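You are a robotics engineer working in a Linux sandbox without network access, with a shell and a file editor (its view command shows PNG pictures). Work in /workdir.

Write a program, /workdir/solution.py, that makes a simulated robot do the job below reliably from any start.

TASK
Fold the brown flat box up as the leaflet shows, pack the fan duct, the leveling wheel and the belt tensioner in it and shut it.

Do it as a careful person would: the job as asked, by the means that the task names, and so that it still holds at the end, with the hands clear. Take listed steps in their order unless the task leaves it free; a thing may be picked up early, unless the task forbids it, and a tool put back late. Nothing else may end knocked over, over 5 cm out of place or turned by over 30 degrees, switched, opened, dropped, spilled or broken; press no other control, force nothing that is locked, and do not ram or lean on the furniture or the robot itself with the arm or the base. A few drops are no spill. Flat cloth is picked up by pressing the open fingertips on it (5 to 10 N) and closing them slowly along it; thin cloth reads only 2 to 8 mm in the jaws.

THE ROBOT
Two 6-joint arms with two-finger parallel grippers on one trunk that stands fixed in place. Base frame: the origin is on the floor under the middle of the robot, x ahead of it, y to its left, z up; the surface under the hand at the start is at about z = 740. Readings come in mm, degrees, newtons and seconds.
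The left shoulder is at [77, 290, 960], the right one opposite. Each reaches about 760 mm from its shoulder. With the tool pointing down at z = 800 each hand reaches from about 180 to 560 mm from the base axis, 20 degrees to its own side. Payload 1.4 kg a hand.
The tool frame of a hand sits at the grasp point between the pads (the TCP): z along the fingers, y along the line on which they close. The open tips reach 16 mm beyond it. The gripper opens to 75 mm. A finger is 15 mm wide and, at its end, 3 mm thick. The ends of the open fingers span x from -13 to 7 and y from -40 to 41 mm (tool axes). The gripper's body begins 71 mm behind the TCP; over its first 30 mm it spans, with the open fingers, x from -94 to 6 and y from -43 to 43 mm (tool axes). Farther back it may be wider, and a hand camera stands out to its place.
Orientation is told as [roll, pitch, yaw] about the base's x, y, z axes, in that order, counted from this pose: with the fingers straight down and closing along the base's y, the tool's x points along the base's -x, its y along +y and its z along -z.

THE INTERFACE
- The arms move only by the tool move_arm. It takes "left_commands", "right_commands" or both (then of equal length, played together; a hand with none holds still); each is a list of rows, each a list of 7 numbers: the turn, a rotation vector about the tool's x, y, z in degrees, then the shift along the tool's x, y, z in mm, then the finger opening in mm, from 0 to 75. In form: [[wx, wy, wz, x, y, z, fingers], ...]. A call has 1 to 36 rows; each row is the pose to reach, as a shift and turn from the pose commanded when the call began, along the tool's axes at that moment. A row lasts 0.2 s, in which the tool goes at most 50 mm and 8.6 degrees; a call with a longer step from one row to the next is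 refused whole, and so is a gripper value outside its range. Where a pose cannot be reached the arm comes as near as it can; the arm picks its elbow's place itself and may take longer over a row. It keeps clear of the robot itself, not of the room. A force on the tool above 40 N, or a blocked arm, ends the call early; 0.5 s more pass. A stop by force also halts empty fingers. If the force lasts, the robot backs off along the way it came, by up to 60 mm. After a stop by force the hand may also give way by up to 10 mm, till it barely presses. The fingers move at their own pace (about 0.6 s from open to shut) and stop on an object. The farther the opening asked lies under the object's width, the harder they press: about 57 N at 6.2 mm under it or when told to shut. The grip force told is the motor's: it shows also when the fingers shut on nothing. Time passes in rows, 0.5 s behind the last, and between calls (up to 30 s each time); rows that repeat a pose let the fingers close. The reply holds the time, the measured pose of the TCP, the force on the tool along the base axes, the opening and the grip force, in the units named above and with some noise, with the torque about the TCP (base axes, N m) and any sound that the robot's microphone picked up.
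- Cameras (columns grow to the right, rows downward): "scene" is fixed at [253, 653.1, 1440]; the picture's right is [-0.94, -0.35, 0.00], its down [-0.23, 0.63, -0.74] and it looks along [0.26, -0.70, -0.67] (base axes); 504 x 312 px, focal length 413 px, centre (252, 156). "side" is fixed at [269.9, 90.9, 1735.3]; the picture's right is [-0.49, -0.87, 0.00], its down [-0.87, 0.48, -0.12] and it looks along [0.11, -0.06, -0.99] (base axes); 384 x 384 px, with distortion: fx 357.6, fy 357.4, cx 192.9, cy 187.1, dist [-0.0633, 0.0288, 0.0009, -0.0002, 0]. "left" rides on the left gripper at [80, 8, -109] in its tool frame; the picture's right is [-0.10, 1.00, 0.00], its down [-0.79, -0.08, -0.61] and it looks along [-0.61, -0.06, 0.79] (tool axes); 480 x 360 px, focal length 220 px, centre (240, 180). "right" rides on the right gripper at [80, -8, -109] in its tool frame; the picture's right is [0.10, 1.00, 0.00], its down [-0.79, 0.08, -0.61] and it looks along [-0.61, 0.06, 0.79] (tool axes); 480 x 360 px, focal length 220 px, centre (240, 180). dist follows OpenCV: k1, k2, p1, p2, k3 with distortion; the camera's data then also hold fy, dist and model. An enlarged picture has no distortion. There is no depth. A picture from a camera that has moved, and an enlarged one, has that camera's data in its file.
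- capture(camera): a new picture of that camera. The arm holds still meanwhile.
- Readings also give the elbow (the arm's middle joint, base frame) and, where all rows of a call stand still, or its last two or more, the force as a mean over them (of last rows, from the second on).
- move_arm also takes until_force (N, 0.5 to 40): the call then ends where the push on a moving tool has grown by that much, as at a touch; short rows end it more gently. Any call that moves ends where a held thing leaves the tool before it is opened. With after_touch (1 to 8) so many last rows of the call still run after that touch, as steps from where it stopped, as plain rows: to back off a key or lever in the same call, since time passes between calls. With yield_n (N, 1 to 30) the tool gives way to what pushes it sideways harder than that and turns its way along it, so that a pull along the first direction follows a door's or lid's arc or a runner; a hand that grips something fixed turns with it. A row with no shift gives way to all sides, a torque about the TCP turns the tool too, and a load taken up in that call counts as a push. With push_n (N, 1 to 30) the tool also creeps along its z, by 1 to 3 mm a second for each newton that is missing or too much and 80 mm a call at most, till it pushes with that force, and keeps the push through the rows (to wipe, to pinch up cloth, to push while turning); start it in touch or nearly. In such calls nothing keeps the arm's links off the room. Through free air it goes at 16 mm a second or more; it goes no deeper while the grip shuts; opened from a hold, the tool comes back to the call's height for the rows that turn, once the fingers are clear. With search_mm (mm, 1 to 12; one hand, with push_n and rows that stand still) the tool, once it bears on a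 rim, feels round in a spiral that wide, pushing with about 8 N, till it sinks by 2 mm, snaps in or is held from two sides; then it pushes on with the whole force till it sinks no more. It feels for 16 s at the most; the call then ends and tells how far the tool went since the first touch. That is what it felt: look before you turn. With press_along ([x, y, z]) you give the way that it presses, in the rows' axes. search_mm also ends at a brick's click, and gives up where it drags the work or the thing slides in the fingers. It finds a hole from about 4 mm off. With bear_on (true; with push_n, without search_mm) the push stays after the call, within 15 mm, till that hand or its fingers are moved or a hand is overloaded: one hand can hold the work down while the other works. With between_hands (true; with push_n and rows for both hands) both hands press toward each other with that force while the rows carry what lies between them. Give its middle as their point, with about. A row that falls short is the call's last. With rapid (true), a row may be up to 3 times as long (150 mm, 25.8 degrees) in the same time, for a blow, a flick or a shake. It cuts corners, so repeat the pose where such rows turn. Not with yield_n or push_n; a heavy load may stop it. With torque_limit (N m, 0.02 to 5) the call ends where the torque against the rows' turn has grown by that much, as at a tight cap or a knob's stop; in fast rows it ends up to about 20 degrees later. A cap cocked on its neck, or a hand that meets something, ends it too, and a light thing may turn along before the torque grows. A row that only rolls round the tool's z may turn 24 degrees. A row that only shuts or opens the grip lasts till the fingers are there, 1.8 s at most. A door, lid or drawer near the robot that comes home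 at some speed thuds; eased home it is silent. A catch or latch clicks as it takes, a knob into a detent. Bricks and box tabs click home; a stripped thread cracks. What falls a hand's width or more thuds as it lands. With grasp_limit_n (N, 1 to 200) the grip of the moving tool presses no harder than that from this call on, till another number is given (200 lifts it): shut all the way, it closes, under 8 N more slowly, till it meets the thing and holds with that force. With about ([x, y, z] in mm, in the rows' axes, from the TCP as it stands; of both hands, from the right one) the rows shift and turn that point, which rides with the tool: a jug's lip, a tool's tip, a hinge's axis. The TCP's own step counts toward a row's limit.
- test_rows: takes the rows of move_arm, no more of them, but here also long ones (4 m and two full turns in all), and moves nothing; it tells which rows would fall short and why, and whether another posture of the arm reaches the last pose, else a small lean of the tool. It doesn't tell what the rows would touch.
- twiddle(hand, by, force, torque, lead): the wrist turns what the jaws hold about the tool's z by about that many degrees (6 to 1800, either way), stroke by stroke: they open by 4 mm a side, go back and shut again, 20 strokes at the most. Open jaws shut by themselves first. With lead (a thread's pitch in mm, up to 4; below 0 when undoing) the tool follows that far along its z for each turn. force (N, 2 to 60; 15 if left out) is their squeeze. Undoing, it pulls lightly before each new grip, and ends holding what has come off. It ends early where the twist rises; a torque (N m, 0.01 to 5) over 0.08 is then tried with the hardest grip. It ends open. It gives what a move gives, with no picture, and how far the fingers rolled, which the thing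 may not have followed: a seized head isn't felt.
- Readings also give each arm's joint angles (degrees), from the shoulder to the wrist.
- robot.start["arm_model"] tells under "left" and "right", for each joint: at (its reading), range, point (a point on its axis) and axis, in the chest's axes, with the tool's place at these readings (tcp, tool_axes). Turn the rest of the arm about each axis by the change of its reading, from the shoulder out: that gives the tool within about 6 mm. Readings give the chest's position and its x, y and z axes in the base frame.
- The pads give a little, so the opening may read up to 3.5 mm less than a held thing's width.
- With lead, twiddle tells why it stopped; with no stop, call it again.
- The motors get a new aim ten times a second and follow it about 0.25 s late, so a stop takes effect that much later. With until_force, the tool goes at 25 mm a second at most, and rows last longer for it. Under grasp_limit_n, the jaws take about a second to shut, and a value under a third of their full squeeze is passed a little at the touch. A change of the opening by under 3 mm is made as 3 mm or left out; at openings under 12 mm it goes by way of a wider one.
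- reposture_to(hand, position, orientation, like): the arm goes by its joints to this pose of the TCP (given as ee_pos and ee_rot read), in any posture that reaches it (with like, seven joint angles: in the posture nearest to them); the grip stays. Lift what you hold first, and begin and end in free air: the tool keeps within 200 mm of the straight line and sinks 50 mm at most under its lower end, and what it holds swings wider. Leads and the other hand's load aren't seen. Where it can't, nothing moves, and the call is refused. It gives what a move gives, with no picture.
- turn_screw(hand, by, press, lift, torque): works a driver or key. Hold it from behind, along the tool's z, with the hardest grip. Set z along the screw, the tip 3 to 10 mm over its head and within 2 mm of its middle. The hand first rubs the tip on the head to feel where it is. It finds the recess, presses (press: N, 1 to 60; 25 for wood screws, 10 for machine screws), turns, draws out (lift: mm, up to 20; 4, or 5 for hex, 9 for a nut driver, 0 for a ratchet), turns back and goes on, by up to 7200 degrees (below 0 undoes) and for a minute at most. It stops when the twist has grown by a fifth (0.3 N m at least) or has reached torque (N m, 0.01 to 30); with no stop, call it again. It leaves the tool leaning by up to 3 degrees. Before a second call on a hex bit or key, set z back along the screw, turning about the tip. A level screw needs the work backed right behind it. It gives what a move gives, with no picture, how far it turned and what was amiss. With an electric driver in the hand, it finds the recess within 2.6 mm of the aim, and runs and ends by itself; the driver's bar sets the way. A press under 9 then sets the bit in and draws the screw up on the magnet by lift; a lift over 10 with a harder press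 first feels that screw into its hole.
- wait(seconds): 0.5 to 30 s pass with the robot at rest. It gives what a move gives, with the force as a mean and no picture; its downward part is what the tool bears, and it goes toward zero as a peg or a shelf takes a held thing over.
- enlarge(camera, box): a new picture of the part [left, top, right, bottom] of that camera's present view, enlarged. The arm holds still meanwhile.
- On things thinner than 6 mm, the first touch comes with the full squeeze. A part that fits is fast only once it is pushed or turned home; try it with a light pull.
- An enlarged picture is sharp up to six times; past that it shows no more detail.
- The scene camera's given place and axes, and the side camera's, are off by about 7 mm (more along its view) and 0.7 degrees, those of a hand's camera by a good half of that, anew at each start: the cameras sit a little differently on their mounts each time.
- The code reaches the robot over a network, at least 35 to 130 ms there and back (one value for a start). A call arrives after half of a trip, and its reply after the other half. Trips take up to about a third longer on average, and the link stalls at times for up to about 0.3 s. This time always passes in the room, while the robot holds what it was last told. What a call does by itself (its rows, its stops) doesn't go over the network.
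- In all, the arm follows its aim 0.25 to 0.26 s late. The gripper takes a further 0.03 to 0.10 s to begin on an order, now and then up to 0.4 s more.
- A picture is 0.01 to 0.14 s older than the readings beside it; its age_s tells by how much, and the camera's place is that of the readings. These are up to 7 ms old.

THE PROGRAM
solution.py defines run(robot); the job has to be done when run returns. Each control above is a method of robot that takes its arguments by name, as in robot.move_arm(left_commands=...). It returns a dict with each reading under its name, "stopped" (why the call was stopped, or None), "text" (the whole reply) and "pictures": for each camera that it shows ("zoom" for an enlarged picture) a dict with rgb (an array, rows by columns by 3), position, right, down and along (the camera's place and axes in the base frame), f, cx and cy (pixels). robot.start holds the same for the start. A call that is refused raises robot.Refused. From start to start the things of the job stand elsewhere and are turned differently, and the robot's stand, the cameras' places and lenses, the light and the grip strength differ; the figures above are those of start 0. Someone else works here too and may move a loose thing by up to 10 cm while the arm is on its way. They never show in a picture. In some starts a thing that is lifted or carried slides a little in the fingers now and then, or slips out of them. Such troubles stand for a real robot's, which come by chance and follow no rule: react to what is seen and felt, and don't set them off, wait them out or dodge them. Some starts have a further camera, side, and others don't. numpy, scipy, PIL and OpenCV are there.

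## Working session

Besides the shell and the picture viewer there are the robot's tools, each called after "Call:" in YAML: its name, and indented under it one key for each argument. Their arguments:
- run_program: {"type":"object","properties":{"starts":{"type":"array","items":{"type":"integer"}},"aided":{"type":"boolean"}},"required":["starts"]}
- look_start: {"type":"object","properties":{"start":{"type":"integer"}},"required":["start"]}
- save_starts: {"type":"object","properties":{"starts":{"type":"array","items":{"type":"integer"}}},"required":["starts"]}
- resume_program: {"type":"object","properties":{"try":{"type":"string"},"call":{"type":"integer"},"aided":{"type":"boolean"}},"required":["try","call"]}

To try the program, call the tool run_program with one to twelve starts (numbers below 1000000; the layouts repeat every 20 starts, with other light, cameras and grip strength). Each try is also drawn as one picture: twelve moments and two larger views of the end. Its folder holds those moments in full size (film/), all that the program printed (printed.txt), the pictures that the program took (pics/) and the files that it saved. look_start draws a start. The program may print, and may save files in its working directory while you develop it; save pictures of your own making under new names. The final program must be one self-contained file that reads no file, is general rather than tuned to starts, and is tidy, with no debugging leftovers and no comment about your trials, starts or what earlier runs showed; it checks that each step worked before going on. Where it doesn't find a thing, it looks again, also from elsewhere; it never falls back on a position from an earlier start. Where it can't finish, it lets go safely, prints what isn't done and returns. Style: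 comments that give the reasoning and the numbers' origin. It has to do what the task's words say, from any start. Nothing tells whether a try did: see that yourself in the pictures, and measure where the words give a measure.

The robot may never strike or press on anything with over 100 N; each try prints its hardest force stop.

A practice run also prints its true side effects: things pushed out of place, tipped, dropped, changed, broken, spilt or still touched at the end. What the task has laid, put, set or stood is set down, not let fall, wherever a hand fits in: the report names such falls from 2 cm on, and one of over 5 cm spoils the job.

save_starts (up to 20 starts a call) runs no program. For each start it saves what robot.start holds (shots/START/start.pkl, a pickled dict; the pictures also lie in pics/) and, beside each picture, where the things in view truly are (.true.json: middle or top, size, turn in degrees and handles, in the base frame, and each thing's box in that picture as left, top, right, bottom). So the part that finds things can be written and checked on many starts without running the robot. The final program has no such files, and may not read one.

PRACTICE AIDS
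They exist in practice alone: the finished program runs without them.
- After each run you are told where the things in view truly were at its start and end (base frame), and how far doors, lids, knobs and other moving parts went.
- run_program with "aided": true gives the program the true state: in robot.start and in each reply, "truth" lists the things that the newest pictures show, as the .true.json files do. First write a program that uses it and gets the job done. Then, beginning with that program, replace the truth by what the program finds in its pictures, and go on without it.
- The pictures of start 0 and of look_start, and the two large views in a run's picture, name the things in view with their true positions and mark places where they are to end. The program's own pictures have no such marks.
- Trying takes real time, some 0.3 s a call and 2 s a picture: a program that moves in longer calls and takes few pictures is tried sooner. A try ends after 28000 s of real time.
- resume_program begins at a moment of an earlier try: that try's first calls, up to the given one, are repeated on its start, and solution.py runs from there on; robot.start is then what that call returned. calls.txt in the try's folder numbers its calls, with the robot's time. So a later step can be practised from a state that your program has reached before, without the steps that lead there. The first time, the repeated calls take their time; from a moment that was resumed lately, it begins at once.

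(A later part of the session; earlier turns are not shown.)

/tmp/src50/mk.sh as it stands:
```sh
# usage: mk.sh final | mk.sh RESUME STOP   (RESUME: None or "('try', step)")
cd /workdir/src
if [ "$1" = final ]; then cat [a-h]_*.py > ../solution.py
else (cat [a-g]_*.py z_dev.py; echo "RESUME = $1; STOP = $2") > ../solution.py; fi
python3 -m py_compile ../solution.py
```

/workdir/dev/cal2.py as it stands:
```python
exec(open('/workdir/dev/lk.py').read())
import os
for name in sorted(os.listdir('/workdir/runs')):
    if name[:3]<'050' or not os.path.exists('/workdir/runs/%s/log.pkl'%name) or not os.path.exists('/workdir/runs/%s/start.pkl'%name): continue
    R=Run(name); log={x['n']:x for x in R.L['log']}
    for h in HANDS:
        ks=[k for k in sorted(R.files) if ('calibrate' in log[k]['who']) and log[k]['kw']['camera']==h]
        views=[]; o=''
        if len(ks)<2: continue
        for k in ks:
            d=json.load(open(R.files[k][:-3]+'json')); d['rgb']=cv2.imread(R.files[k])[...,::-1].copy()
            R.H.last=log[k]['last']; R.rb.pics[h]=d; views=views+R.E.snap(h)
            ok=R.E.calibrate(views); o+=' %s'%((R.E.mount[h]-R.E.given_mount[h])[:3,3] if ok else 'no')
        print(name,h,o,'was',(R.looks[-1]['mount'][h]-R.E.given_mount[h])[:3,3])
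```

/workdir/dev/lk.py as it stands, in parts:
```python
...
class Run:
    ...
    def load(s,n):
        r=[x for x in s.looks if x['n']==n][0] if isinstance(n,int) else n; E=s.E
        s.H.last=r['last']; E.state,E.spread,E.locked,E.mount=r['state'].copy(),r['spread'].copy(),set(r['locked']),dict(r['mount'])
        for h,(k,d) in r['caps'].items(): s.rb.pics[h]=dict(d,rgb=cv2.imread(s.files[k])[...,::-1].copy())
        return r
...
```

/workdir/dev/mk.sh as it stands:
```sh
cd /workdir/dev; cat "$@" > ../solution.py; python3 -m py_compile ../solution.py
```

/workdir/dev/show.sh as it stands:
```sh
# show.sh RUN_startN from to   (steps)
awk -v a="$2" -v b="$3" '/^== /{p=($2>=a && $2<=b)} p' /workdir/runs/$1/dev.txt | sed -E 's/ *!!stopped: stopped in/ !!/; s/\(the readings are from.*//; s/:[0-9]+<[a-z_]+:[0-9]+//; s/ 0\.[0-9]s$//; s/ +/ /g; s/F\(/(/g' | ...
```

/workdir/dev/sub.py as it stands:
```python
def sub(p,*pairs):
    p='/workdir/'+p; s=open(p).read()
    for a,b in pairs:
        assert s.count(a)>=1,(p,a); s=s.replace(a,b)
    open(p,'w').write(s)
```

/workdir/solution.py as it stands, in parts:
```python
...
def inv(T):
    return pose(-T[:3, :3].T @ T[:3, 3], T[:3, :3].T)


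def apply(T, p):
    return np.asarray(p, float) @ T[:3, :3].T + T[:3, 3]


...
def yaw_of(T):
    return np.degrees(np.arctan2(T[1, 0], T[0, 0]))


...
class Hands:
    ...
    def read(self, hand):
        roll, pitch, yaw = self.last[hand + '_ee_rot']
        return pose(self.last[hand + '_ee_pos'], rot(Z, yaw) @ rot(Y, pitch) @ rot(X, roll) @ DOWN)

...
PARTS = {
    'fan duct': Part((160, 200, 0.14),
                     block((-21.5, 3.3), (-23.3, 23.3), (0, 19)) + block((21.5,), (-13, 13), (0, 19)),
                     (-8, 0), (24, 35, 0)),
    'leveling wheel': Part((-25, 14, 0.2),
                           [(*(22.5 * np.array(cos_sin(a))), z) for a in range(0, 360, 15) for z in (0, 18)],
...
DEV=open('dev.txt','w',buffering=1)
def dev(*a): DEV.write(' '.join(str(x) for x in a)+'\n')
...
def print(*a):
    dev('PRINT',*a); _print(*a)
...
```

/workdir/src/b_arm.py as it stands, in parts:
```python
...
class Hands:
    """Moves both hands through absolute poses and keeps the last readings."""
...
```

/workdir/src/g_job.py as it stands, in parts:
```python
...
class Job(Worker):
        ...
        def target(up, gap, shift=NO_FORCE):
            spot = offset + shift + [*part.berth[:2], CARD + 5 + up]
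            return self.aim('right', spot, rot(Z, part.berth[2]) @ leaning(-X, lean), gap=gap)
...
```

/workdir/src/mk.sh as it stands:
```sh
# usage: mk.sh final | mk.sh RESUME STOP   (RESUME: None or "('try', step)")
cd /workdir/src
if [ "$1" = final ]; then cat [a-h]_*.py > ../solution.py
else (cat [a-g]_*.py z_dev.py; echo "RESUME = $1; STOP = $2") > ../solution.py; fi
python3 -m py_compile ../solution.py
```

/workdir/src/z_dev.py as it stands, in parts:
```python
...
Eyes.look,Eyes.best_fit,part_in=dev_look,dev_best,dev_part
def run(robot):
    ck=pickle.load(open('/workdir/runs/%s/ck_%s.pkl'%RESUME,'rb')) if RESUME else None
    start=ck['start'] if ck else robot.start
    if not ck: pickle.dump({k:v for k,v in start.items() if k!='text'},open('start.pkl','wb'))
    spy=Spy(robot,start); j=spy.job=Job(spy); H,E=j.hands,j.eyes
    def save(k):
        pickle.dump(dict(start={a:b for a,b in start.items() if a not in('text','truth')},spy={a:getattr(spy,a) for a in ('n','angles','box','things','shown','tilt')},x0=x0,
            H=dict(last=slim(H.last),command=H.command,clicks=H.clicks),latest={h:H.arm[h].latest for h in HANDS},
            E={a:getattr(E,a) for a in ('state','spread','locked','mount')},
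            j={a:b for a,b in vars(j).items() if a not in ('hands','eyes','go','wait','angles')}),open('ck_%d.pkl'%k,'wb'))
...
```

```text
truly, at the end (base frame, mm): brown flat box middle [365.0, 134.0, 741.0], turned 19.0 degrees; fan duct middle [324.0, 145.0, 752.0], turned 19.0 degrees; brown flat box inside top [364.0, 136.0, 743.0], turned 19.0 degrees; leveling wheel middle [388.0, 166.0, 752.0], turned -59.0 degrees; belt tensioner middle [371.0, 114.0, 752.0], turned 18.0 degrees; spares tray middle [412.0, -127.0, 744.0], turned -111.0 degrees; brown flat box left front ear middle [334.0, 57.0, 763.0], turned to 89.5 degrees (shut 90.0, open 0.0); brown flat box wall top middle [385.0, 74.0, 784.0], turned to 91.1 degrees (shut 90.0, open 0.0); brown flat box front wall middle [386.0, 71.0, 763.0], turned to 89.3 degrees (shut 90.0, open 0.0); brown flat box inner wall middle [384.0, 78.0, 763.0], turned to 88.0 degrees (shut 90.0, open 0.0); brown flat box back wall middle [343.0, 198.0, 763.0], turned to 87.3 degrees (shut 90.0, open 0.0); brown flat box lid flap middle [383.0, 82.0, 761.0], turned to 83.8 degrees (shut 90.0, open 0.0); brown flat box right back ear middle [398.0, 213.0, 763.0], turned to 89.4 degrees (shut 90.0, open 0.0); brown flat box left back ear middle [290.0, 176.0, 763.0], turned to 89.3 degrees (shut 90.0, open 0.0); brown flat box left side middle [288.0, 108.0, 763.0], turned to 89.7 degrees (shut 90.0, open 0.0); brown flat box right front ear middle [437.0, 92.0, 763.0], turned to 89.5 degrees (shut 90.0, open 0.0)
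truly, parts that move: brown flat box front wall turns from 90 (shut) to 0 (open) degrees: -0 at the start, -0.1 to 92 on the way, 89.3 at the end; brown flat box right side turns from 90 (shut) to 0 (open) degrees: 0 at the start, 0 to 139.6 on the way, 90.2 at the end; brown flat box back wall turns from 90 (shut) to 0 (open) degrees: -0 at the start, -0 to 87.6 on the way, 87.3 at the end; brown flat box wall top turns from 90 (shut) to 0 (open) degrees: -0 at the start, -0 to 97.4 on the way, 91.1 at the end; brown flat box left side turns from 90 (shut) to 0 (open) degrees: 0 at the start, -0.1 to 139.6 on the way, 89.7 at the end; brown flat box right front ear turns from 90 (shut) to 0 (open) degrees: -0 at the start, -11 to 131.9 on the way, 89.5 at the end; brown flat box inner wall turns from 90 (shut) to 0 (open) degrees: 0 at the start, -8.3 to 107.9 on the way, 88 at the end; brown flat box right back ear turns from 90 (shut) to 0 (open) degrees: 0 at the start, -11 to 148.5 on the way, 89.4 at the end
The box is folded, packed and shut.

start 76: the program ran to its end; ended at 581 s after 290 calls; force stops 0; side effects: none; picture: runs/075_start76/film.png
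truly, at the start (base frame, mm): brown flat box middle [377.0, 181.0, 741.0], turned -79.0 degrees; fan duct middle [374.0, -80.0, 753.0], turned -69.0 degrees; brown flat box inside top [378.0, 181.0, 743.0], turned -79.0 degrees; leveling wheel middle [451.0, -59.0, 753.0], turned -75.0 degrees; belt tensioner middle [529.0, -39.0, 753.0], turned -83.0 degrees; brown flat box front wall middle [290.0, 163.0, 741.0], turned to -0.0 degrees (shut 90.0, open 0.0); brown flat box wall top middle [266.0, 159.0, 741.0], turned to -0.0 degrees (shut 90.0, open 0.0); brown flat box inner wall middle [241.0, 154.0, 741.0], turned to 0.0 degrees (shut 90.0, open 0.0); brown flat box right front ear middle [308.0, 62.0, 741.0], turned to -0.0 degrees (shut 90.0, open 0.0); spares tray middle [451.0, -59.0, 744.0], turned -75.0 degrees; brown flat box right side middle [397.0, 79.0, 741.0], turned to 0.0 degrees (shut 90.0, open 0.0); brown flat box left front ear middle [268.0, 264.0, 741.0], turned to -0.0 degrees (shut 90.0, open 0.0); brown flat box left side middle [356.0, 282.0, 741.0], turned to 0.0 degrees (shut 90.0, open 0.0); brown flat box back wall middle [463.0, 198.0, 741.0], turned to -0.0 degrees (shut 90.0, open 0.0); brown flat box right back ear middle [483.0, 97.0, 741.0], turned to 0.0 degrees (shut 90.0, open 0.0); brown flat box left back ear middle [442.0, 299.0, 741.0], turned to 0.0 degrees (shut 90.0, open 0.0)
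truly, at the end (base frame, mm): brown flat box middle [372.0, 137.0, 741.0], turned 18.0 degrees; fan duct middle [331.0, 150.0, 752.0], turned 18.0 degrees; brown flat box inside top [371.0, 139.0, 743.0], turned 18.0 degrees; leveling wheel middle [397.0, 174.0, 752.0], turned -29.0 degrees; belt tensioner middle [378.0, 120.0, 752.0], turned 16.0 degrees; spares tray middle [451.0, -61.0, 744.0], turned -75.0 degrees; brown flat box left front ear middle [339.0, 60.0, 763.0], turned to 89.5 degrees (shut 90.0, open 0.0); brown flat box wall top middle [391.0, 76.0, 784.0], turned to 90.7 degrees (shut 90.0, open 0.0); brown flat box back wall middle [351.0, 202.0, 763.0], turned to 87.3 degrees (shut 90.0, open 0.0); brown flat box front wall middle [392.0, 73.0, 763.0], turned to 89.3 degrees (shut 90.0, open 0.0); brown flat box right back ear middle [407.0, 215.0, 763.0], turned to 89.3 degrees (shut 90.0, open 0.0); brown flat box inner wall middle [390.0, 80.0, 763.0], turned to 88.4 degrees (shut 90.0, open 0.0); brown flat box left back ear middle [298.0, 180.0, 763.0], turned to 89.3 degrees (shut 90.0, open 0.0); brown flat box lid flap middle [388.0, 84.0, 761.0], turned to 83.9 degrees (shut 90.0, open 0.0); brown flat box left side middle [294.0, 113.0, 763.0], turned to 89.7 degrees (shut 90.0, open 0.0); brown flat box right front ear middle [443.0, 93.0, 763.0], turned to 89.5 degrees (shut 90.0, open 0.0)
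truly, parts that move: brown flat box front wall turns from 90 (shut) to 0 (open) degrees: -0 at the start, -0.1 to 91.2 on the way, 89.3 at the end; brown flat box wall top turns from 90 (shut) to 0 (open) degrees: -0 at the start, -0 to 97.5 on the way, 90.7 at the end; brown flat box inner wall turns from 90 (shut) to 0 (open) degrees: 0 at the start, -8.5 to 108.4 on the way, 88.4 at the end; brown flat box right front ear turns from 90 (shut) to 0 (open) degrees: -0 at the start, -18.6 to 129.4 on the way, 89.5 at the end; brown flat box right side turns from 90 (shut) to 0 (open) degrees: 0 at the start, 0 to 142.7 on the way, 89.7 at the end; brown flat box left front ear turns from 90 (shut) to 0 (open) degrees: -0 at the start, -5.5 to 131.7 on the way, 89.5 at the end; brown flat box left side turns from 90 (shut) to 0 (open) degrees: 0 at the start, -0.1 to 137.1 on the way, 89.7 at the end; brown flat box back wall turns from 90 (shut) to 0 (open) degrees: -0 at the start, -0 to 88.1 on the way, 87.3 at the end
The box is folded, packed and shut.

start 78: the program ran to its end; ended at 592 s after 298 calls; force stops 0; side effects: none; picture: runs/075_start78/film.png
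truly, at the start (base frame, mm): brown flat box middle [362.0, 222.0, 741.0], turned -115.0 degrees; fan duct middle [385.0, -33.0, 753.0], turned -85.0 degrees; brown flat box inside top [364.0, 221.0, 743.0], turned -115.0 degrees; leveling wheel middle [465.0, -34.0, 753.0], turned -91.0 degrees; belt tensioner middle [545.0, -35.0, 753.0], turned -99.0 degrees; brown flat box front wall middle [282.0, 259.0, 741.0], turned to -0.0 degrees (shut 90.0, open 0.0); brown flat box right side middle [319.0, 129.0, 741.0], turned to 0.0 degrees (shut 90.0, open 0.0); brown flat box wall top middle [260.0, 270.0, 741.0], turned to -0.0 degrees (shut 90.0, open 0.0); folded green t-shirt middle [330.0, -528.0, 750.0], turned -1.0 degrees; brown flat box right front ear middle [237.0, 167.0, 741.0], turned to -0.0 degrees (shut 90.0, open 0.0); brown flat box back wall middle [442.0, 185.0, 741.0], turned to -0.0 degrees (shut 90.0, open 0.0); brown flat box inner wall middle [237.0, 280.0, 741.0], turned to 0.0 degrees (shut 90.0, open 0.0); brown flat box left side middle [406.0, 316.0, 741.0], turned to 0.0 degrees (shut 90.0, open 0.0); brown flat box right back ear middle [398.0, 92.0, 741.0], turned to 0.0 degrees (shut 90.0, open 0.0); brown flat box left front ear middle [324.0, 354.0, 741.0], turned to -0.0 degrees (shut 90.0, open 0.0); brown flat box left back ear middle [485.0, 278.0, 741.0], turned to 0.0 degrees (shut 90.0, open 0.0)
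truly, at the end (base frame, mm): brown flat box middle [371.0, 140.0, 741.0], turned 18.0 degrees; fan duct middle [332.0, 152.0, 752.0], turned 17.0 degrees; brown flat box inside top [370.0, 142.0, 743.0], turned 18.0 degrees; leveling wheel middle [397.0, 175.0, 752.0], turned -46.0 degrees; belt tensioner middle [378.0, 121.0, 752.0], turned 18.0 degrees; spares tray middle [465.0, -34.0, 744.0], turned -91.0 degrees; brown flat box left front ear middle [338.0, 64.0, 763.0], turned to 89.5 degrees (shut 90.0, open 0.0); brown flat box wall top middle [390.0, 80.0, 784.0], turned to 91.7 degrees (shut 90.0, open 0.0); brown flat box back wall middle [350.0, 205.0, 763.0], turned to 87.3 degrees (shut 90.0, open 0.0); brown flat box front wall middle [391.0, 77.0, 763.0], turned to 89.3 degrees (shut 90.0, open 0.0); brown flat box right back ear middle [406.0, 218.0, 763.0], turned to 89.4 degrees (shut 90.0, open 0.0); brown flat box left back ear middle [297.0, 184.0, 763.0], turned to 89.3 degrees (shut 90.0, open 0.0); brown flat box inner wall middle [389.0, 84.0, 763.0], turned to 87.4 degrees (shut 90.0, open 0.0); brown flat box lid flap middle [388.0, 88.0, 761.0], turned to 83.8 degrees (shut 90.0, open 0.0); brown flat box left side middle [293.0, 116.0, 763.0], turned to 89.7 degrees (shut 90.0, open 0.0); brown flat box right front ear middle [442.0, 97.0, 763.0], turned to 89.5 degrees (shut 90.0, open 0.0)
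truly, parts that move: brown flat box front wall turns from 90 (shut) to 0 (open) degrees: -0 at the start, -0.1 to 92.2 on the way, 89.3 at the end; brown flat box right side turns from 90 (shut) to 0 (open) degrees: 0 at the start, 0 to 140.6 on the way, 90 at the end; brown flat box wall top turns from 90 (shut) to 0 (open) degrees: -0 at the start, -0 to 97.6 on the way, 91.7 at the end; brown flat box right front ear turns from 90 (shut) to 0 (open) degrees: -0 at the start, -13.1 to 132.4 on the way, 89.5 at the end; brown flat box back wall turns from 90 (shut) to 0 (open) degrees: -0 at the start, -0 to 87.6 on the way, 87.3 at the end; brown flat box inner wall turns from 90 (shut) to 0 (open) degrees: 0 at the start, -10.3 to 101.6 on the way, 87.4 at the end; brown flat box left side turns from 90 (shut) to 0 (open) degrees: 0 at the start, 0 to 138.5 on the way, 89.7 at the end; brown flat box right back ear turns from 90 (shut) to 0 (open) degrees: 0 at the start, -13.1 to 149.6 on the way, 89.4 at the end
The box is folded, packed and shut.

start 1000: the program ran to its end; ended at 583 s after 291 calls; force stops 0; side effects: none; picture: runs/075_start1000/film.png
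truly, at the start (base frame, mm): brown flat box middle [347.0, 92.0, 741.0], turned -83.0 degrees; fan duct middle [334.0, -163.0, 753.0], turned -74.0 degrees; brown flat box inside top [349.0, 92.0, 743.0], turned -83.0 degrees; leveling wheel middle [412.0, -148.0, 753.0], turned -80.0 degrees; belt tensioner middle [491.0, -134.0, 753.0], turned -88.0 degrees; brown flat box front wall middle [260.0, 82.0, 741.0], turned to -0.0 degrees (shut 90.0, open 0.0); brown flat box wall top middle [235.0, 79.0, 741.0], turned to -0.0 degrees (shut 90.0, open 0.0); brown flat box inner wall middle [211.0, 76.0, 741.0], turned to 0.0 degrees (shut 90.0, open 0.0); brown flat box left front ear middle [245.0, 184.0, 741.0], turned to -0.0 degrees (shut 90.0, open 0.0); brown flat box right front ear middle [270.0, -21.0, 741.0], turned to -0.0 degrees (shut 90.0, open 0.0); brown flat box left side middle [335.0, 195.0, 741.0], turned to 0.0 degrees (shut 90.0, open 0.0); brown flat box right side middle [360.0, -10.0, 741.0], turned to 0.0 degrees (shut 90.0, open 0.0); spares tray middle [412.0, -148.0, 744.0], turned -80.0 degrees; brown flat box back wall middle [435.0, 103.0, 741.0], turned to -0.0 degrees (shut 90.0, open 0.0); brown flat box left back ear middle [422.0, 205.0, 741.0], turned to 0.0 degrees (shut 90.0, open 0.0); brown flat box right back ear middle [447.0, 1.0, 741.0], turned to 0.0 degrees (shut 90.0, open 0.0)
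truly, at the end (base frame, mm): brown flat box middle [372.0, 136.0, 741.0], turned 18.0 degrees; fan duct middle [331.0, 151.0, 752.0], turned 18.0 degrees; brown flat box inside top [372.0, 137.0, 743.0], turned 18.0 degrees; leveling wheel middle [398.0, 170.0, 752.0], turned -26.0 degrees; belt tensioner middle [378.0, 117.0, 752.0], turned 17.0 degrees; spares tray middle [412.0, -148.0, 744.0], turned -80.0 degrees; brown flat box left front ear middle [340.0, 59.0, 763.0], turned to 89.5 degrees (shut 90.0, open 0.0); brown flat box wall top middle [392.0, 75.0, 784.0], turned to 93.6 degrees (shut 90.0, open 0.0); brown flat box back wall middle [351.0, 200.0, 763.0], turned to 87.2 degrees (shut 90.0, open 0.0); brown flat box front wall middle [393.0, 72.0, 763.0], turned to 89.3 degrees (shut 90.0, open 0.0); brown flat box right back ear middle [407.0, 214.0, 763.0], turned to 89.4 degrees (shut 90.0, open 0.0); brown flat box left back ear middle [298.0, 179.0, 763.0], turned to 89.3 degrees (shut 90.0, open 0.0); brown flat box inner wall middle [391.0, 79.0, 763.0], turned to 85.5 degrees (shut 90.0, open 0.0); brown flat box lid flap middle [389.0, 83.0, 761.0], turned to 83.8 degrees (shut 90.0, open 0.0); brown flat box left side middle [295.0, 111.0, 763.0], turned to 89.7 degrees (shut 90.0, open 0.0); brown flat box right front ear middle [444.0, 92.0, 763.0], turned to 89.5 degrees (shut 90.0, open 0.0)
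truly, parts that move: brown flat box front wall turns from 90 (shut) to 0 (open) degrees: -0 at the start, -0.1 to 91.3 on the way, 89.3 at the end; brown flat box wall top turns from 90 (shut) to 0 (open) degrees: -0 at the start, -0 to 97 on the way, 93.6 at the end; brown flat box inner wall turns from 90 (shut) to 0 (open) degrees: 0 at the start, -8.7 to 107.4 on the way, 85.5 at the end; brown flat box left front ear turns from 90 (shut) to 0 (open) degrees: -0 at the start, -9.4 to 130.8 on the way, 89.5 at the end; brown flat box right front ear turns from 90 (shut) to 0 (open) degrees: -0 at the start, -13.2 to 131.9 on the way, 89.5 at the end; brown flat box left side turns from 90 (shut) to 0 (open) degrees: 0 at the start, 0 to 138.9 on the way, 89.7 at the end; brown flat box right side turns from 90 (shut) to 0 (open) degrees: 0 at the start, 0 to 140.7 on the way, 90.1 at the end; brown flat box back wall turns from 90 (shut) to 0 (open) degrees: -0 at the start, -0 to 87.5 on the way, 87.2 at the end
The box is folded, packed and shut.

start 66: the program ran to its end; ended at 575 s after 284 calls; force stops 0; side effects: none; picture: runs/075_start66/film.png
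truly, at the start (base frame, mm): brown flat box middle [343.0, 132.0, 741.0], turned -84.0 degrees; fan duct middle [331.0, -127.0, 753.0], turned -74.0 degrees; brown flat box inside top [345.0, 132.0, 743.0], turned -84.0 degrees; leveling wheel middle [410.0, -113.0, 753.0], turned -80.0 degrees; belt tensioner middle [489.0, -100.0, 753.0], turned -88.0 degrees; brown flat box left side middle [333.0, 235.0, 741.0], turned to 0.0 degrees (shut 90.0, open 0.0); brown flat box left back ear middle [420.0, 243.0, 741.0], turned to 0.0 degrees (shut 90.0, open 0.0); brown flat box back wall middle [431.0, 141.0, 741.0], turned to -0.0 degrees (shut 90.0, open 0.0); brown flat box left front ear middle [243.0, 225.0, 741.0], turned to -0.0 degrees (shut 90.0, open 0.0); brown flat box front wall middle [256.0, 123.0, 741.0], turned to -0.0 degrees (shut 90.0, open 0.0); brown flat box wall top middle [231.0, 121.0, 741.0], turned to -0.0 degrees (shut 90.0, open 0.0); brown flat box inner wall middle [206.0, 118.0, 741.0], turned to 0.0 degrees (shut 90.0, open 0.0); spares tray middle [410.0, -113.0, 744.0], turned -80.0 degrees; brown flat box left lid wing middle [507.0, 242.0, 741.0], turned to 0.0 degrees (shut 90.0, open 0.0); brown flat box right side middle [354.0, 29.0, 741.0], turned to 0.0 degrees (shut 90.0, open 0.0); brown flat box lid middle [514.0, 149.0, 741.0], turned to -0.0 degrees (shut 90.0, open 0.0)
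truly, at the end (base frame, mm): brown flat box middle [375.0, 142.0, 741.0], turned 17.0 degrees; brown flat box inside top [374.0, 143.0, 743.0], turned 17.0 degrees; leveling wheel middle [401.0, 177.0, 752.0], turned -31.0 degrees; belt tensioner middle [381.0, 124.0, 752.0], turned 16.0 degrees; spares tray middle [410.0, -113.0, 744.0], turned -80.0 degrees; brown flat box left front ear middle [341.0, 65.0, 763.0], turned to 89.5 degrees (shut 90.0, open 0.0); brown flat box wall top middle [393.0, 81.0, 784.0], turned to 91.6 degrees (shut 90.0, open 0.0); brown flat box back wall middle [355.0, 206.0, 763.0], turned to 87.3 degrees (shut 90.0, open 0.0); brown flat box front wall middle [394.0, 78.0, 763.0], turned to 89.3 degrees (shut 90.0, open 0.0); brown flat box left back ear middle [301.0, 186.0, 763.0], turned to 89.3 degrees (shut 90.0, open 0.0); brown flat box inner wall middle [392.0, 85.0, 763.0], turned to 87.4 degrees (shut 90.0, open 0.0); brown flat box lid flap middle [391.0, 89.0, 761.0], turned to 83.8 degrees (shut 90.0, open 0.0); brown flat box left side middle [297.0, 118.0, 763.0], turned to 89.7 degrees (shut 90.0, open 0.0); brown flat box lid middle [373.0, 148.0, 781.0], turned to 95.6 degrees (shut 90.0, open 0.0); brown flat box left lid wing middle [300.0, 124.0, 765.0], turned to 91.0 degrees (shut 90.0, open 0.0); brown flat box right lid wing middle [447.0, 169.0, 765.0], turned to 90.2 degrees (shut 90.0, open 0.0)
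truly, parts that move: brown flat box left side turns from 90 (shut) to 0 (open) degrees: 0 at the start, 0 to 139.3 on the way, 89.7 at the end; brown flat box left back ear turns from 90 (shut) to 0 (open) degrees: 0 at the start, -10.2 to 151 on the way, 89.3 at the end; brown flat box back wall turns from 90 (shut) to 0 (open) degrees: -0 at the start, -0 to 87.9 on the way, 87.3 at the end; brown flat box left front ear turns from 90 (shut) to 0 (open) degrees: -0 at the start, -10.2 to 132.2 on the way, 89.5 at the end; brown flat box front wall turns from 90 (shut) to 0 (open) degrees: -0 at the start, -0.1 to 91 on the way, 89.3 at the end; brown flat box wall top turns from 90 (shut) to 0 (open) degrees: -0 at the start, -0 to 97.2 on the way, 91.6 at the end; brown flat box inner wall turns from 90 (shut) to 0 (open) degrees: 0 at the start, -8.5 to 107.1 on the way, 87.4 at the end; brown flat box left lid wing turns from 90 (shut) to 0 (open) degrees: 0 at the start, 0 to 156 on the way, 91 at the end
The box is folded, packed and shut.

start 68: the program ran to its end; ended at 597 s after 287 calls; force stops 0; side effects: none; picture: runs/075_start68/film.png
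truly, at the start (base frame, mm): brown flat box middle [449.0, 145.0, 741.0], turned -70.0 degrees; fan duct middle [446.0, -108.0, 753.0], turned -86.0 degrees; brown flat box inside top [451.0, 145.0, 743.0], turned -70.0 degrees; leveling wheel middle [526.0, -111.0, 753.0], turned -92.0 degrees; belt tensioner middle [606.0, -114.0, 753.0], turned -100.0 degrees; brown flat box front wall middle [366.0, 115.0, 741.0], turned to -0.0 degrees (shut 90.0, open 0.0); brown flat box left front ear middle [330.0, 212.0, 741.0], turned to -0.0 degrees (shut 90.0, open 0.0); brown flat box wall top middle [343.0, 107.0, 741.0], turned to -0.0 degrees (shut 90.0, open 0.0); brown flat box inner wall middle [320.0, 99.0, 741.0], turned to 0.0 degrees (shut 90.0, open 0.0); brown flat box left side middle [415.0, 242.0, 741.0], turned to 0.0 degrees (shut 90.0, open 0.0); brown flat box right front ear middle [399.0, 18.0, 741.0], turned to -0.0 degrees (shut 90.0, open 0.0); brown flat box right side middle [484.0, 48.0, 741.0], turned to 0.0 degrees (shut 90.0, open 0.0); brown flat box back wall middle [533.0, 174.0, 741.0], turned to -0.0 degrees (shut 90.0, open 0.0); brown flat box left back ear middle [497.0, 271.0, 741.0], turned to 0.0 degrees (shut 90.0, open 0.0); brown flat box right back ear middle [566.0, 77.0, 741.0], turned to 0.0 degrees (shut 90.0, open 0.0); brown flat box lid middle [611.0, 202.0, 741.0], turned to -0.0 degrees (shut 90.0, open 0.0)
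truly, at the end (base frame, mm): brown flat box middle [377.0, 132.0, 741.0], turned 19.0 degrees; fan duct middle [337.0, 143.0, 752.0], turned 18.0 degrees; brown flat box inside top [376.0, 134.0, 743.0], turned 19.0 degrees; leveling wheel middle [401.0, 168.0, 752.0], turned -35.0 degrees; belt tensioner middle [384.0, 113.0, 752.0], turned 19.0 degrees; spares tray middle [526.0, -111.0, 744.0], turned -92.0 degrees; brown flat box left front ear middle [346.0, 55.0, 763.0], turned to 89.5 degrees (shut 90.0, open 0.0); brown flat box wall top middle [398.0, 72.0, 784.0], turned to 91.0 degrees (shut 90.0, open 0.0); brown flat box front wall middle [399.0, 69.0, 763.0], turned to 89.3 degrees (shut 90.0, open 0.0); brown flat box back wall middle [355.0, 196.0, 763.0], turned to 87.3 degrees (shut 90.0, open 0.0); brown flat box inner wall middle [396.0, 76.0, 763.0], turned to 88.0 degrees (shut 90.0, open 0.0); brown flat box right back ear middle [410.0, 211.0, 763.0], turned to 89.4 degrees (shut 90.0, open 0.0); brown flat box lid flap middle [395.0, 80.0, 761.0], turned to 83.7 degrees (shut 90.0, open 0.0); brown flat box left back ear middle [302.0, 174.0, 763.0], turned to 89.3 degrees (shut 90.0, open 0.0); brown flat box left side middle [300.0, 106.0, 763.0], turned to 89.8 degrees (shut 90.0, open 0.0); brown flat box left lid wing middle [302.0, 112.0, 765.0], turned to 89.5 degrees (shut 90.0, open 0.0)
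truly, parts that move: brown flat box front wall turns from 90 (shut) to 0 (open) degrees: -0 at the start, -0.1 to 92.3 on the way, 89.3 at the end; brown flat box left front ear turns from 90 (shut) to 0 (open) degrees: -0 at the start, -13.1 to 131.6 on the way, 89.5 at the end; brown flat box wall top turns from 90 (shut) to 0 (open) degrees: -0 at the start, -0 to 98.2 on the way, 91 at the end; brown flat box inner wall turns from 90 (shut) to 0 (open) degrees: 0 at the start, -9.1 to 108.4 on the way, 88 at the end; brown flat box left side turns from 90 (shut) to 0 (open) degrees: 0 at the start, 0 to 140.6 on the way, 89.8 at the end; brown flat box right front ear turns from 90 (shut) to 0 (open) degrees: -0 at the start, -8.4 to 129.4 on the way, 89.5 at the end; brown flat box right side turns from 90 (shut) to 0 (open) degrees: 0 at the start, 0 to 138.4 on the way, 90 at the end; brown flat box back wall turns from 90 (shut) to 0 (open) degrees: -0 at the start, -0 to 87.3 on the way, 87.3 at the end
The box is folded, packed and shut.

start 70: the program ran to its end; ended at 608 s after 305 calls; force stops 0; side effects: none; picture: runs/075_start70/film.png
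truly, at the start (base frame, mm): brown flat box middle [450.0, 88.0, 741.0], turned -96.0 degrees; fan duct middle [430.0, -179.0, 753.0], turned -94.0 degrees; brown flat box inside top [452.0, 88.0, 743.0], turned -96.0 degrees; leveling wheel middle [509.0, -193.0, 753.0], turned -100.0 degrees; belt tensioner middle [587.0, -207.0, 753.0], turned -108.0 degrees; brown flat box wall top middle [338.0, 100.0, 741.0], turned to -0.0 degrees (shut 90.0, open 0.0); brown flat box inner wall middle [314.0, 103.0, 741.0], turned to 0.0 degrees (shut 90.0, open 0.0); brown flat box front wall middle [363.0, 98.0, 741.0], turned to -0.0 degrees (shut 90.0, open 0.0); brown flat box right front ear middle [349.0, -5.0, 741.0], turned to -0.0 degrees (shut 90.0, open 0.0); brown flat box left front ear middle [372.0, 200.0, 741.0], turned to -0.0 degrees (shut 90.0, open 0.0); brown flat box right side middle [439.0, -15.0, 741.0], turned to 0.0 degrees (shut 90.0, open 0.0); brown flat box left side middle [462.0, 191.0, 741.0], turned to 0.0 degrees (shut 90.0, open 0.0); brown flat box back wall middle [538.0, 78.0, 741.0], turned to -0.0 degrees (shut 90.0, open 0.0); brown flat box right back ear middle [526.0, -24.0, 741.0], turned to 0.0 degrees (shut 90.0, open 0.0); spares tray middle [509.0, -193.0, 744.0], turned -100.0 degrees; brown flat box left back ear middle [549.0, 181.0, 741.0], turned to 0.0 degrees (shut 90.0, open 0.0)
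truly, at the end (base frame, mm): brown flat box middle [378.0, 143.0, 741.0], turned 17.0 degrees; fan duct middle [338.0, 156.0, 752.0], turned 17.0 degrees; brown flat box inside top [377.0, 144.0, 743.0], turned 17.0 degrees; leveling wheel middle [404.0, 177.0, 752.0], turned -35.0 degrees; belt tensioner middle [385.0, 123.0, 752.0], turned 18.0 degrees; spares tray middle [509.0, -193.0, 744.0], turned -100.0 degrees; brown flat box left front ear middle [345.0, 66.0, 763.0], turned to 89.5 degrees (shut 90.0, open 0.0); brown flat box back wall middle [358.0, 207.0, 763.0], turned to 87.3 degrees (shut 90.0, open 0.0); brown flat box wall top middle [397.0, 82.0, 784.0], turned to 93.8 degrees (shut 90.0, open 0.0); brown flat box left back ear middle [305.0, 186.0, 763.0], turned to 89.3 degrees (shut 90.0, open 0.0); brown flat box right back ear middle [414.0, 220.0, 763.0], turned to 89.4 degrees (shut 90.0, open 0.0); brown flat box front wall middle [398.0, 79.0, 763.0], turned to 89.3 degrees (shut 90.0, open 0.0); brown flat box inner wall middle [396.0, 86.0, 763.0], turned to 85.3 degrees (shut 90.0, open 0.0); brown flat box lid flap middle [394.0, 90.0, 761.0], turned to 83.8 degrees (shut 90.0, open 0.0); brown flat box lid middle [376.0, 149.0, 781.0], turned to 95.7 degrees (shut 90.0, open 0.0); brown flat box left side middle [300.0, 119.0, 763.0], turned to 89.7 degrees (shut 90.0, open 0.0)
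truly, parts that move: brown flat box wall top turns from 90 (shut) to 0 (open) degrees: -0 at the start, -0 to 97.3 on the way, 93.8 at the end; brown flat box inner wall turns from 90 (shut) to 0 (open) degrees: 0 at the start, -8.6 to 107.4 on the way, 85.3 at the end; brown flat box front wall turns from 90 (shut) to 0 (open) degrees: -0 at the start, -0.1 to 90.6 on the way, 89.3 at the end; brown flat box right front ear turns from 90 (shut) to 0 (open) degrees: -0 at the start, -11.5 to 132.3 on the way, 89.5 at the end; brown flat box left front ear turns from 90 (shut) to 0 (open) degrees: -0 at the start, -7 to 132.5 on the way, 89.5 at the end; brown flat box right side turns from 90 (shut) to 0 (open) degrees: 0 at the start, 0 to 139.9 on the way, 90.3 at the end; brown flat box left side turns from 90 (shut) to 0 (open) degrees: 0 at the start, -0.1 to 137.8 on the way, 89.7 at the end; brown flat box back wall turns from 90 (shut) to 0 (open) degrees: -0 at the start, -0 to 87.4 on the way, 87.3 at the end
pack the belt tensioner: the belt tensioner is not in the fingers
The box is folded, packed and shut.
```

```bash
cd /workdir; for d in runs/075_start*; do echo $d $(grep END $d/dev.txt | sed "s/[{}':,]//g") ; grep -E 'PRINT|!!(stop|.*reach)|FAILED' $d/dev.txt | grep -v 'folded, packed' | grep -v 'left the tool' | cut -c1-200; done; sh dev/show.sh 075_start72 8 9 200; grep -h 'blocked' runs/07*/dev.txt | grep -v PRINT | cut -c1-220
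```

```text
runs/075_start1000 END FW 89 WT 94 IW 86 LFE 90 RFE 90 LS 90 RS 90 BW 87 LBE 89 RBE 89 LW 91 RW 89 LID 96 LF 84
runs/075_start62 END IW 89 WT 90 FW 89 RFE 90 LFE 90 RS 90 LS 90 BW 87 RBE 89 LBE 89 LW 93 RW 90 LID 96 LF 84
runs/075_start66 END LS 90 LBE 89 BW 87 LFE 90 FW 89 WT 92 IW 87 LW 91 RS 90 LID 96 RFE 90 RBE 89 RW 90 LF 84
runs/075_start68 END FW 89 LFE 90 WT 91 IW 88 LS 90 RFE 90 RS 90 BW 87 LBE 89 RBE 89 LID 96 LW 90 RW 89 LF 84
runs/075_start69 END IW 86 WT 93 FW 89 LFE 90 RFE 90 LS 90 RS 90 BW 87 LBE 89 RBE 89 LW 91 RW 92 LID 96 LF 84
runs/075_start70 END WT 94 IW 85 FW 89 RFE 90 LFE 90 RS 90 LS 90 BW 87 RBE 89 LBE 89 RW 89 LW 90 LID 96 LF 84
PRINT pack the belt tensioner: the belt tensioner is not in the fingers
runs/075_start72 END FW 89 RFE 90 WT 92 IW 87 RS 90 LFE 90 BW 87 RBE 89 LS 90 LBE 89 LID 96 RW 91 LW 93 LF 84
124 223 steer:877<start_front:1295  R(-130 0 29) g51 F(1 0 -0) !!stopped: stopped in row 8 (right hand): the arm was blocked (hand on something outside); the commanded pose is now the measured one | b
PRINT start the front wall: stopped in row 8 (right hand): the arm was blocked (hand on something outside); the commanded pose is now the measured one
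runs/075_start73 END FW 89 WT 91 LS 90 RS 91 BW 87 IW 88 LFE 90 RFE 90 LBE 89 RBE 89 LW 92 LID 96 RW 90 LF 84
PRINT pack the belt tensioner: the belt tensioner is not in the fingers
runs/075_start74 END FW 89 WT 92 IW 87 LFE 90 RFE 90 LS 90 RS 90 BW 87 LBE 89 RBE 89 RW 92 LW 90 LID 96 LF 84
runs/075_start75 END FW 89 RS 90 BW 87 WT 91 LS 90 RFE 90 IW 88 RBE 89 LFE 90 LBE 89 LID 96 LW 90 RW 91 LF 84
runs/075_start76 END FW 89 WT 91 IW 88 RFE 90 RS 90 LFE 90 LS 90 BW 87 RBE 89 LBE 89 LW 90 RW 90 LID 96 LF 84
runs/075_start78 END FW 89 RS 90 WT 92 RFE 90 BW 87 IW 87 LS 90 RBE 89 LFE 90 LBE 89 RW 88 LID 96 LW 91 LF 84
== 8 start the front wall (call 118)
119 213 travel L(24 26 68) g0 (-1 1 -1) R(-144 -1 74) g51 (1 0 0) 
121 LOOK lr [sc 277 n 254 sh 0.93 su 2] at(369 160 84) err(1 -1 0)
122 217 start_front:1289 L(26 25 2) g0 (1 1 24) R(-143 -0 0) g51 (-0 1 2) 
123 220 start_front:1291 L(24 25 2) g0 (6 -1 23) R(-126 -2 2) g52 (-16 2 3) | box(368 160 84 0)
124 223 steer R(-130 0 29) g51 (1 0 -0) !! row 8 (right hand): the arm was blocked (hand on something outside); the commanded pose is now the measured one | box(368 160 85 0)
PRINT start the front wall: stopped in row 8 (right hand): the arm was blocked (hand on something outside); the commanded pose is now the measured one
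125 224 let_go:918 L(45 24 51) g20 (0 -3 -1) | box(368 161 84 0)
126 226 let_go:918 R(-121 -2 83) g71 (4 -4 -1) 
127 228 travel R(-334 6 186) g74 (-1 6 -2) 
128 229 anchor 
129 231 travel L(-9 41 219) g75 (3 6 -3) 
130 232 anchor 
132 LOOK lr [sc 374 n 368 sh 0.92 su 5] at(370 161 84) err(-0 -2 0) FW -3/0 WT 10/-0 IW -3/-0
133 234 travel L(25 24 70) g0 (0 -0 2) R(-147 -1 73) g50 (-5 3 1) 
135 LOOK lr [sc 287 n 260 sh 0.94 su 1] at(369 161 84) err(0 -1 0) WT 10/-0
136 238 start_front:1289 L(27 24 1) g0 (0 -0 23) R(-145 -1 0) g50 (-1 1 3) 
137 241 start_front:1291 L(25 25 2) g0 (6 0 22) R(-127 -2 1) g51 (-15 1 2) 
138 243 steer R(-119 -2 33) g50 (-18 5 3) | box(368 162 85 0) IW 14 WT 15 FW 7
139 244 steer R(-114 -2 39) g50 (-8 -2 3) | WT 28 FW 4
140 245 steer R(-58 -4 57) g50 (-1 1 -1) | FW -0 IW -1 WT 46
141 248 start_front:1300 L(25 25 2) g0 (5 -1 22) R(-42 -5 60) g50 (-1 0 0) | box(368 161 84 0) WT 40
142 251 start_front:1301 L(24 27 69) g0 (-0 -1 -2) R(-146 2 67) g50 (1 -1 -1) 
144 LOOK lr [sc 268 n 252 sh 0.91 su 2] at(369 161 84) err(0 -1 0) FW 1/-0 WT 27/40 IW 11/-1
== 9 raise the front wall (call 144)
145 254 travel L(-0 25 70) g0 (-0 -1 -1) R(-147 -1 79) g40 (3 -2 -1) 
147 LOOK lr [sc 284 n 258 sh 0.93 su 1] at(369 161 84) err(-0 -1 0) WT 27/40 IW 11/-1
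148 258 front_up:1327 L(0 24 2) g0 (4 1 25) R(-112 -2 35) g40 (-2 0 -1) | IW 2 WT 47 FW 3
149 260 front_up:1331 R(-124 -2 30) g2 (0 -0 -0) | box(368 161 85 0) WT 52 FW 6
150 265 front_up:1341 R(-62 0 72) g2 (-11 3 -4) | IW -8 WT 5 FW 91 LFE 93 RFE 93
151 270 front_up:1343 L(0 24 2) g0 (4 0 23) R(-62 -0 73) g2 (-8 -0 -3) 
152 274 front_up:1345 L(-2 25 7) g0 (1 2 -0) R(-113 1 100) g36 (0 -0 -0) | IW 0 WT 28 LFE 73 FW 49 RFE 77
153 276 front_up:1348 L(-2 27 68) g0 (2 -5 -1) R(-133 1 108) g39 (-2 2 1) 
155 LOOK lr [sc 319 n 287 sh 0.97 su 3] at(369 162 84) err(1 -1 -1) FW 48/49 WT 18/28 IW 14/0 LS 72/72 LFE 71/73 RS 74/74 RFE 74/77
134 229 steer:877<start_front:1296  R(-121 1 42) g50 F(-0 -1 -1) !!stopped: stopped in row 1 (right hand): the arm was blocked (hand on something outside); the commanded pose is now the measured one | IW -0 WT 16 FW 1
123 207 steer:877<start_front:1296  R(-126 2 38) g50 F(-1 0 -2) !!stopped: stopped in row 2 (right hand): the arm was blocked (hand on something outside); the commanded pose is now the measured one | IW -1 WT 3 FW -1
124 223 steer:877<start_front:1295  R(-130 0 29) g51 F(1 0 -0) !!stopped: stopped in row 8 (right hand): the arm was blocked (hand on something outside); the commanded pose is now the measured one | box(368 160 85 0)
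```

```bash
cd /workdir; python3 - <<'E'
import pickle,glob,re,numpy as np
np.set_printoptions(precision=0,suppress=True,linewidth=200)
exec(open('/workdir/solution.py').read().split('# ================================================================ DEV ONLY')[0])
for d in sorted(glob.glob('runs/07[1-5]_start*')):
    try: ck=pickle.load(open(d+'/ck_18.pkl','rb'))
    except Exception as e: continue
    B=inv(ck['spy']['box']); o=''
    for n,p in PARTS.items():
        t=ck['spy']['things'][n]; q=apply(B,t['centre'])
        o+=' %s %s y%3.0f t%.0f'%(n[:4],q[:2]-p.berth[:2],(t['yaw']+90-yaw_of(ck['spy']['box'])+90)%180-90 if 'wheel' not in n else 0,t['tilt'])
    txt=open(d+'/dev.txt').read()
    tl=[ (m.group(1)[:4],int(m.group(2)),int(m.group(3))) for m in re.finditer(r'(duct|wheel|tensioner)\(-?\d+ -?\d+ (\d+) -?\d+ (\d+)\)',txt) if int(m.group(3))>4]
    print(d[5:],o,tl)
E
```

```text
071_start22  fan  [-0. -2.] y  1 t0 leve [ 5. -4.] y  0 t0 belt [3. 0.] y -2 t0 []
071_start29  fan  [4. 0.] y  1 t0 leve [ 6. -3.] y  0 t0 belt [-0. -0.] y  1 t0 []
071_start33  fan  [-1.  1.] y  0 t0 leve [ 5. -3.] y  0 t0 belt [ 1. -0.] y  1 t0 []
071_start36  fan  [-3.  0.] y  0 t0 leve [ 2. -2.] y  0 t0 belt [2. 1.] y -1 t0 []
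071_start38  fan  [-3.  1.] y  0 t0 leve [ 6. -1.] y  0 t0 belt [ 2. -1.] y  0 t0 []
071_start52  fan  [-1.  2.] y  0 t0 leve [ 2. -1.] y  0 t0 belt [1. 3.] y  0 t0 []
071_start55  fan  [-0.  0.] y  0 t0 leve [ 1. -1.] y  0 t0 belt [ 2. -1.] y  0 t0 []
071_start91  fan  [-1. -0.] y  0 t0 leve [ 5. -2.] y  0 t0 belt [ 2. -1.] y -1 t0 []
072_start21  fan  [0. 0.] y  0 t0 leve [ 3. -1.] y  0 t0 belt [ 2. -0.] y  0 t0 []
072_start23  fan  [-0.  0.] y  0 t0 leve [ 3. -2.] y  0 t0 belt [ 4. -1.] y  0 t0 [('duct', 802, 10), ('duct', 756, 9)]
072_start24  fan  [1. 1.] y -1 t0 leve [ 4. -1.] y  0 t0 belt [5. 1.] y -1 t0 []
072_start25  fan  [-2.  2.] y  0 t0 leve [ 6. -4.] y  0 t0 belt [2. 0.] y -1 t0 []
072_start27  fan  [ 3. -1.] y  1 t0 leve [ 5. -4.] y  0 t0 belt [ 5. -1.] y -1 t0 []
072_start30  fan  [1. 1.] y  0 t0 leve [ 4. -3.] y  0 t0 belt [ 2. -1.] y  0 t0 []
072_start37  fan  [-1.  1.] y  1 t0 leve [ 4. -1.] y  0 t0 belt [3. 1.] y  0 t0 []
072_start39  fan  [-1.  1.] y  0 t0 leve [ 4. -2.] y  0 t0 belt [4. 3.] y  0 t0 []
072_start46  fan  [1. 1.] y  0 t0 leve [ 5. -3.] y  0 t0 belt [2. 0.] y -1 t0 []
072_start54  fan  [-2.  1.] y  1 t0 leve [ 4. -1.] y  0 t0 belt [4. 0.] y  0 t0 []
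072_start80  fan  [1. 1.] y  0 t0 leve [ 2. -2.] y  0 t0 belt [0. 0.] y  0 t0 []
074_start21  fan  [5. 1.] y  1 t0 leve [ 5. -2.] y  0 t0 belt [4. 1.] y  1 t0 [('whee', 806, 5), ('whee', 804, 5)]
074_start26  fan  [ 1. -0.] y  0 t0 leve [ 2. -1.] y  0 t0 belt [1. 0.] y  0 t0 []
074_start31  fan  [-1. -2.] y  0 t0 leve [ 4. -4.] y  0 t0 belt [ 2. -1.] y -1 t0 []
074_start41  fan  [ 2. -0.] y -1 t0 leve [ 9. -8.] y  0 t0 belt [ 5. -1.] y  0 t0 []
074_start43  fan  [-1. -1.] y  1 t0 leve [ 6. -5.] y  0 t0 belt [4. 0.] y  3 t0 []
074_start44  fan  [ 2. -1.] y  1 t0 leve [ 4. -3.] y  0 t0 belt [ 1. -1.] y -1 t0 []
074_start45  fan  [ 1. -1.] y  1 t0 leve [-1.  1.] y  0 t0 belt [ 3. -1.] y  1 t0 []
074_start47  fan  [0. 1.] y -1 t0 leve [ 4. -3.] y  0 t0 belt [2. 1.] y -2 t0 []
074_start48  fan  [ 1. -2.] y  1 t0 leve [ 3. -3.] y  0 t0 belt [ 5. -1.] y -1 t0 []
074_start50  fan  [ 0. -1.] y -1 t0 leve [ 5. -1.] y  0 t0 belt [ 0. -1.] y  0 t0 []
074_start57  fan  [0. 0.] y -1 t0 leve [ 4. -2.] y  0 t0 belt [ 1. -3.] y  0 t0 []
074_start59  fan  [ 2. -0.] y  1 t0 leve [ 4. -1.] y  0 t0 belt [ 4. -0.] y -2 t0 []
075_start1000  fan  [ 3. -1.] y -1 t0 leve [ 1. -2.] y  0 t0 belt [ 1. -0.] y -1 t0 []
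075_start62  fan  [2. 1.] y -1 t0 leve [13. -8.] y  0 t0 belt [ 9. -1.] y -1 t0 []
075_start66  fan  [3. 2.] y -1 t0 leve [ 4. -3.] y  0 t0 belt [ 3. -1.] y -1 t0 []
075_start68  fan  [-1. -1.] y -1 t0 leve [ 3. -3.] y  0 t0 belt [ 0. -1.] y  0 t0 []
075_start69  fan  [5. 3.] y  0 t0 leve [ 4. -0.] y  0 t0 belt [ 2. -1.] y -1 t0 []
075_start70  fan  [ 0. -1.] y  0 t0 leve [ 2. -3.] y  0 t0 belt [-1. -1.] y  0 t0 []
075_start72  fan  [-1.  1.] y  1 t0 leve [ 0. -0.] y  0 t0 belt [ 1. -2.] y  0 t0 []
075_start73  fan  [-1.  1.] y  0 t0 leve [ 4. -2.] y  0 t0 belt [2. 0.] y  0 t0 []
075_start74  fan  [ 2. -0.] y  0 t0 leve [ 4. -3.] y  0 t0 belt [ 5. -1.] y  0 t0 []
075_start75  fan  [-1.  0.] y -1 t0 leve [0. 0.] y  0 t0 belt [-1.  1.] y -1 t0 []
075_start76  fan  [ 1. -0.] y  0 t0 leve [ 6. -1.] y  0 t0 belt [ 3. -0.] y -1 t0 []
075_start78  fan  [-1. -2.] y -1 t0 leve [ 3. -3.] y  0 t0 belt [ 0. -1.] y  0 t0 []
```

```bash
cd /workdir; python3 - <<'E'
exec(open('dev/sub.py').read())
sub('src/z_dev.py',
('''def run(robot):
''','''import os
DROPS=eval(open('/workdir/dev/drops.txt').read())
_go=Hands.go
def dev_go(H,paths,*a,**k):
    f=sys._getframe(1)
    if f.f_code.co_name=='pack' and k.get('rest')==1 and k.get('mm')==25 and DROPS.get(f.f_locals['name']):
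        d=DROPS[f.f_locals['name']].pop(0); target=f.f_locals['target']; part=f.f_locals['part']
        _go(H,{'right':[paths['right'][0],target(56,0,np.array([d[0]-part.berth[0],d[1]-part.berth[1],0]))]},mm=25)
        T=H.command['right'][0]; dev('DROP at',d)
        _go(H,{'right':[(T,65)]*3+[(T,0)]*3})
        paths={'right':paths['right'][1:]}
    return _go(H,paths,*a,**k)
if any(DROPS.values()): Hands.go=dev_go
def run(robot):
'''))
E
echo "{'fan duct':[(-105,30)],'leveling wheel':[(-45,-20)],'belt tensioner':[(-62,10)]}" > dev/drops.txt; grep '^== 15' runs/075_start62/dev.txt;  sh src/mk.sh "('075_start62', 15)" 18
```

```text
== 15 pack the fan duct (call 244)
```

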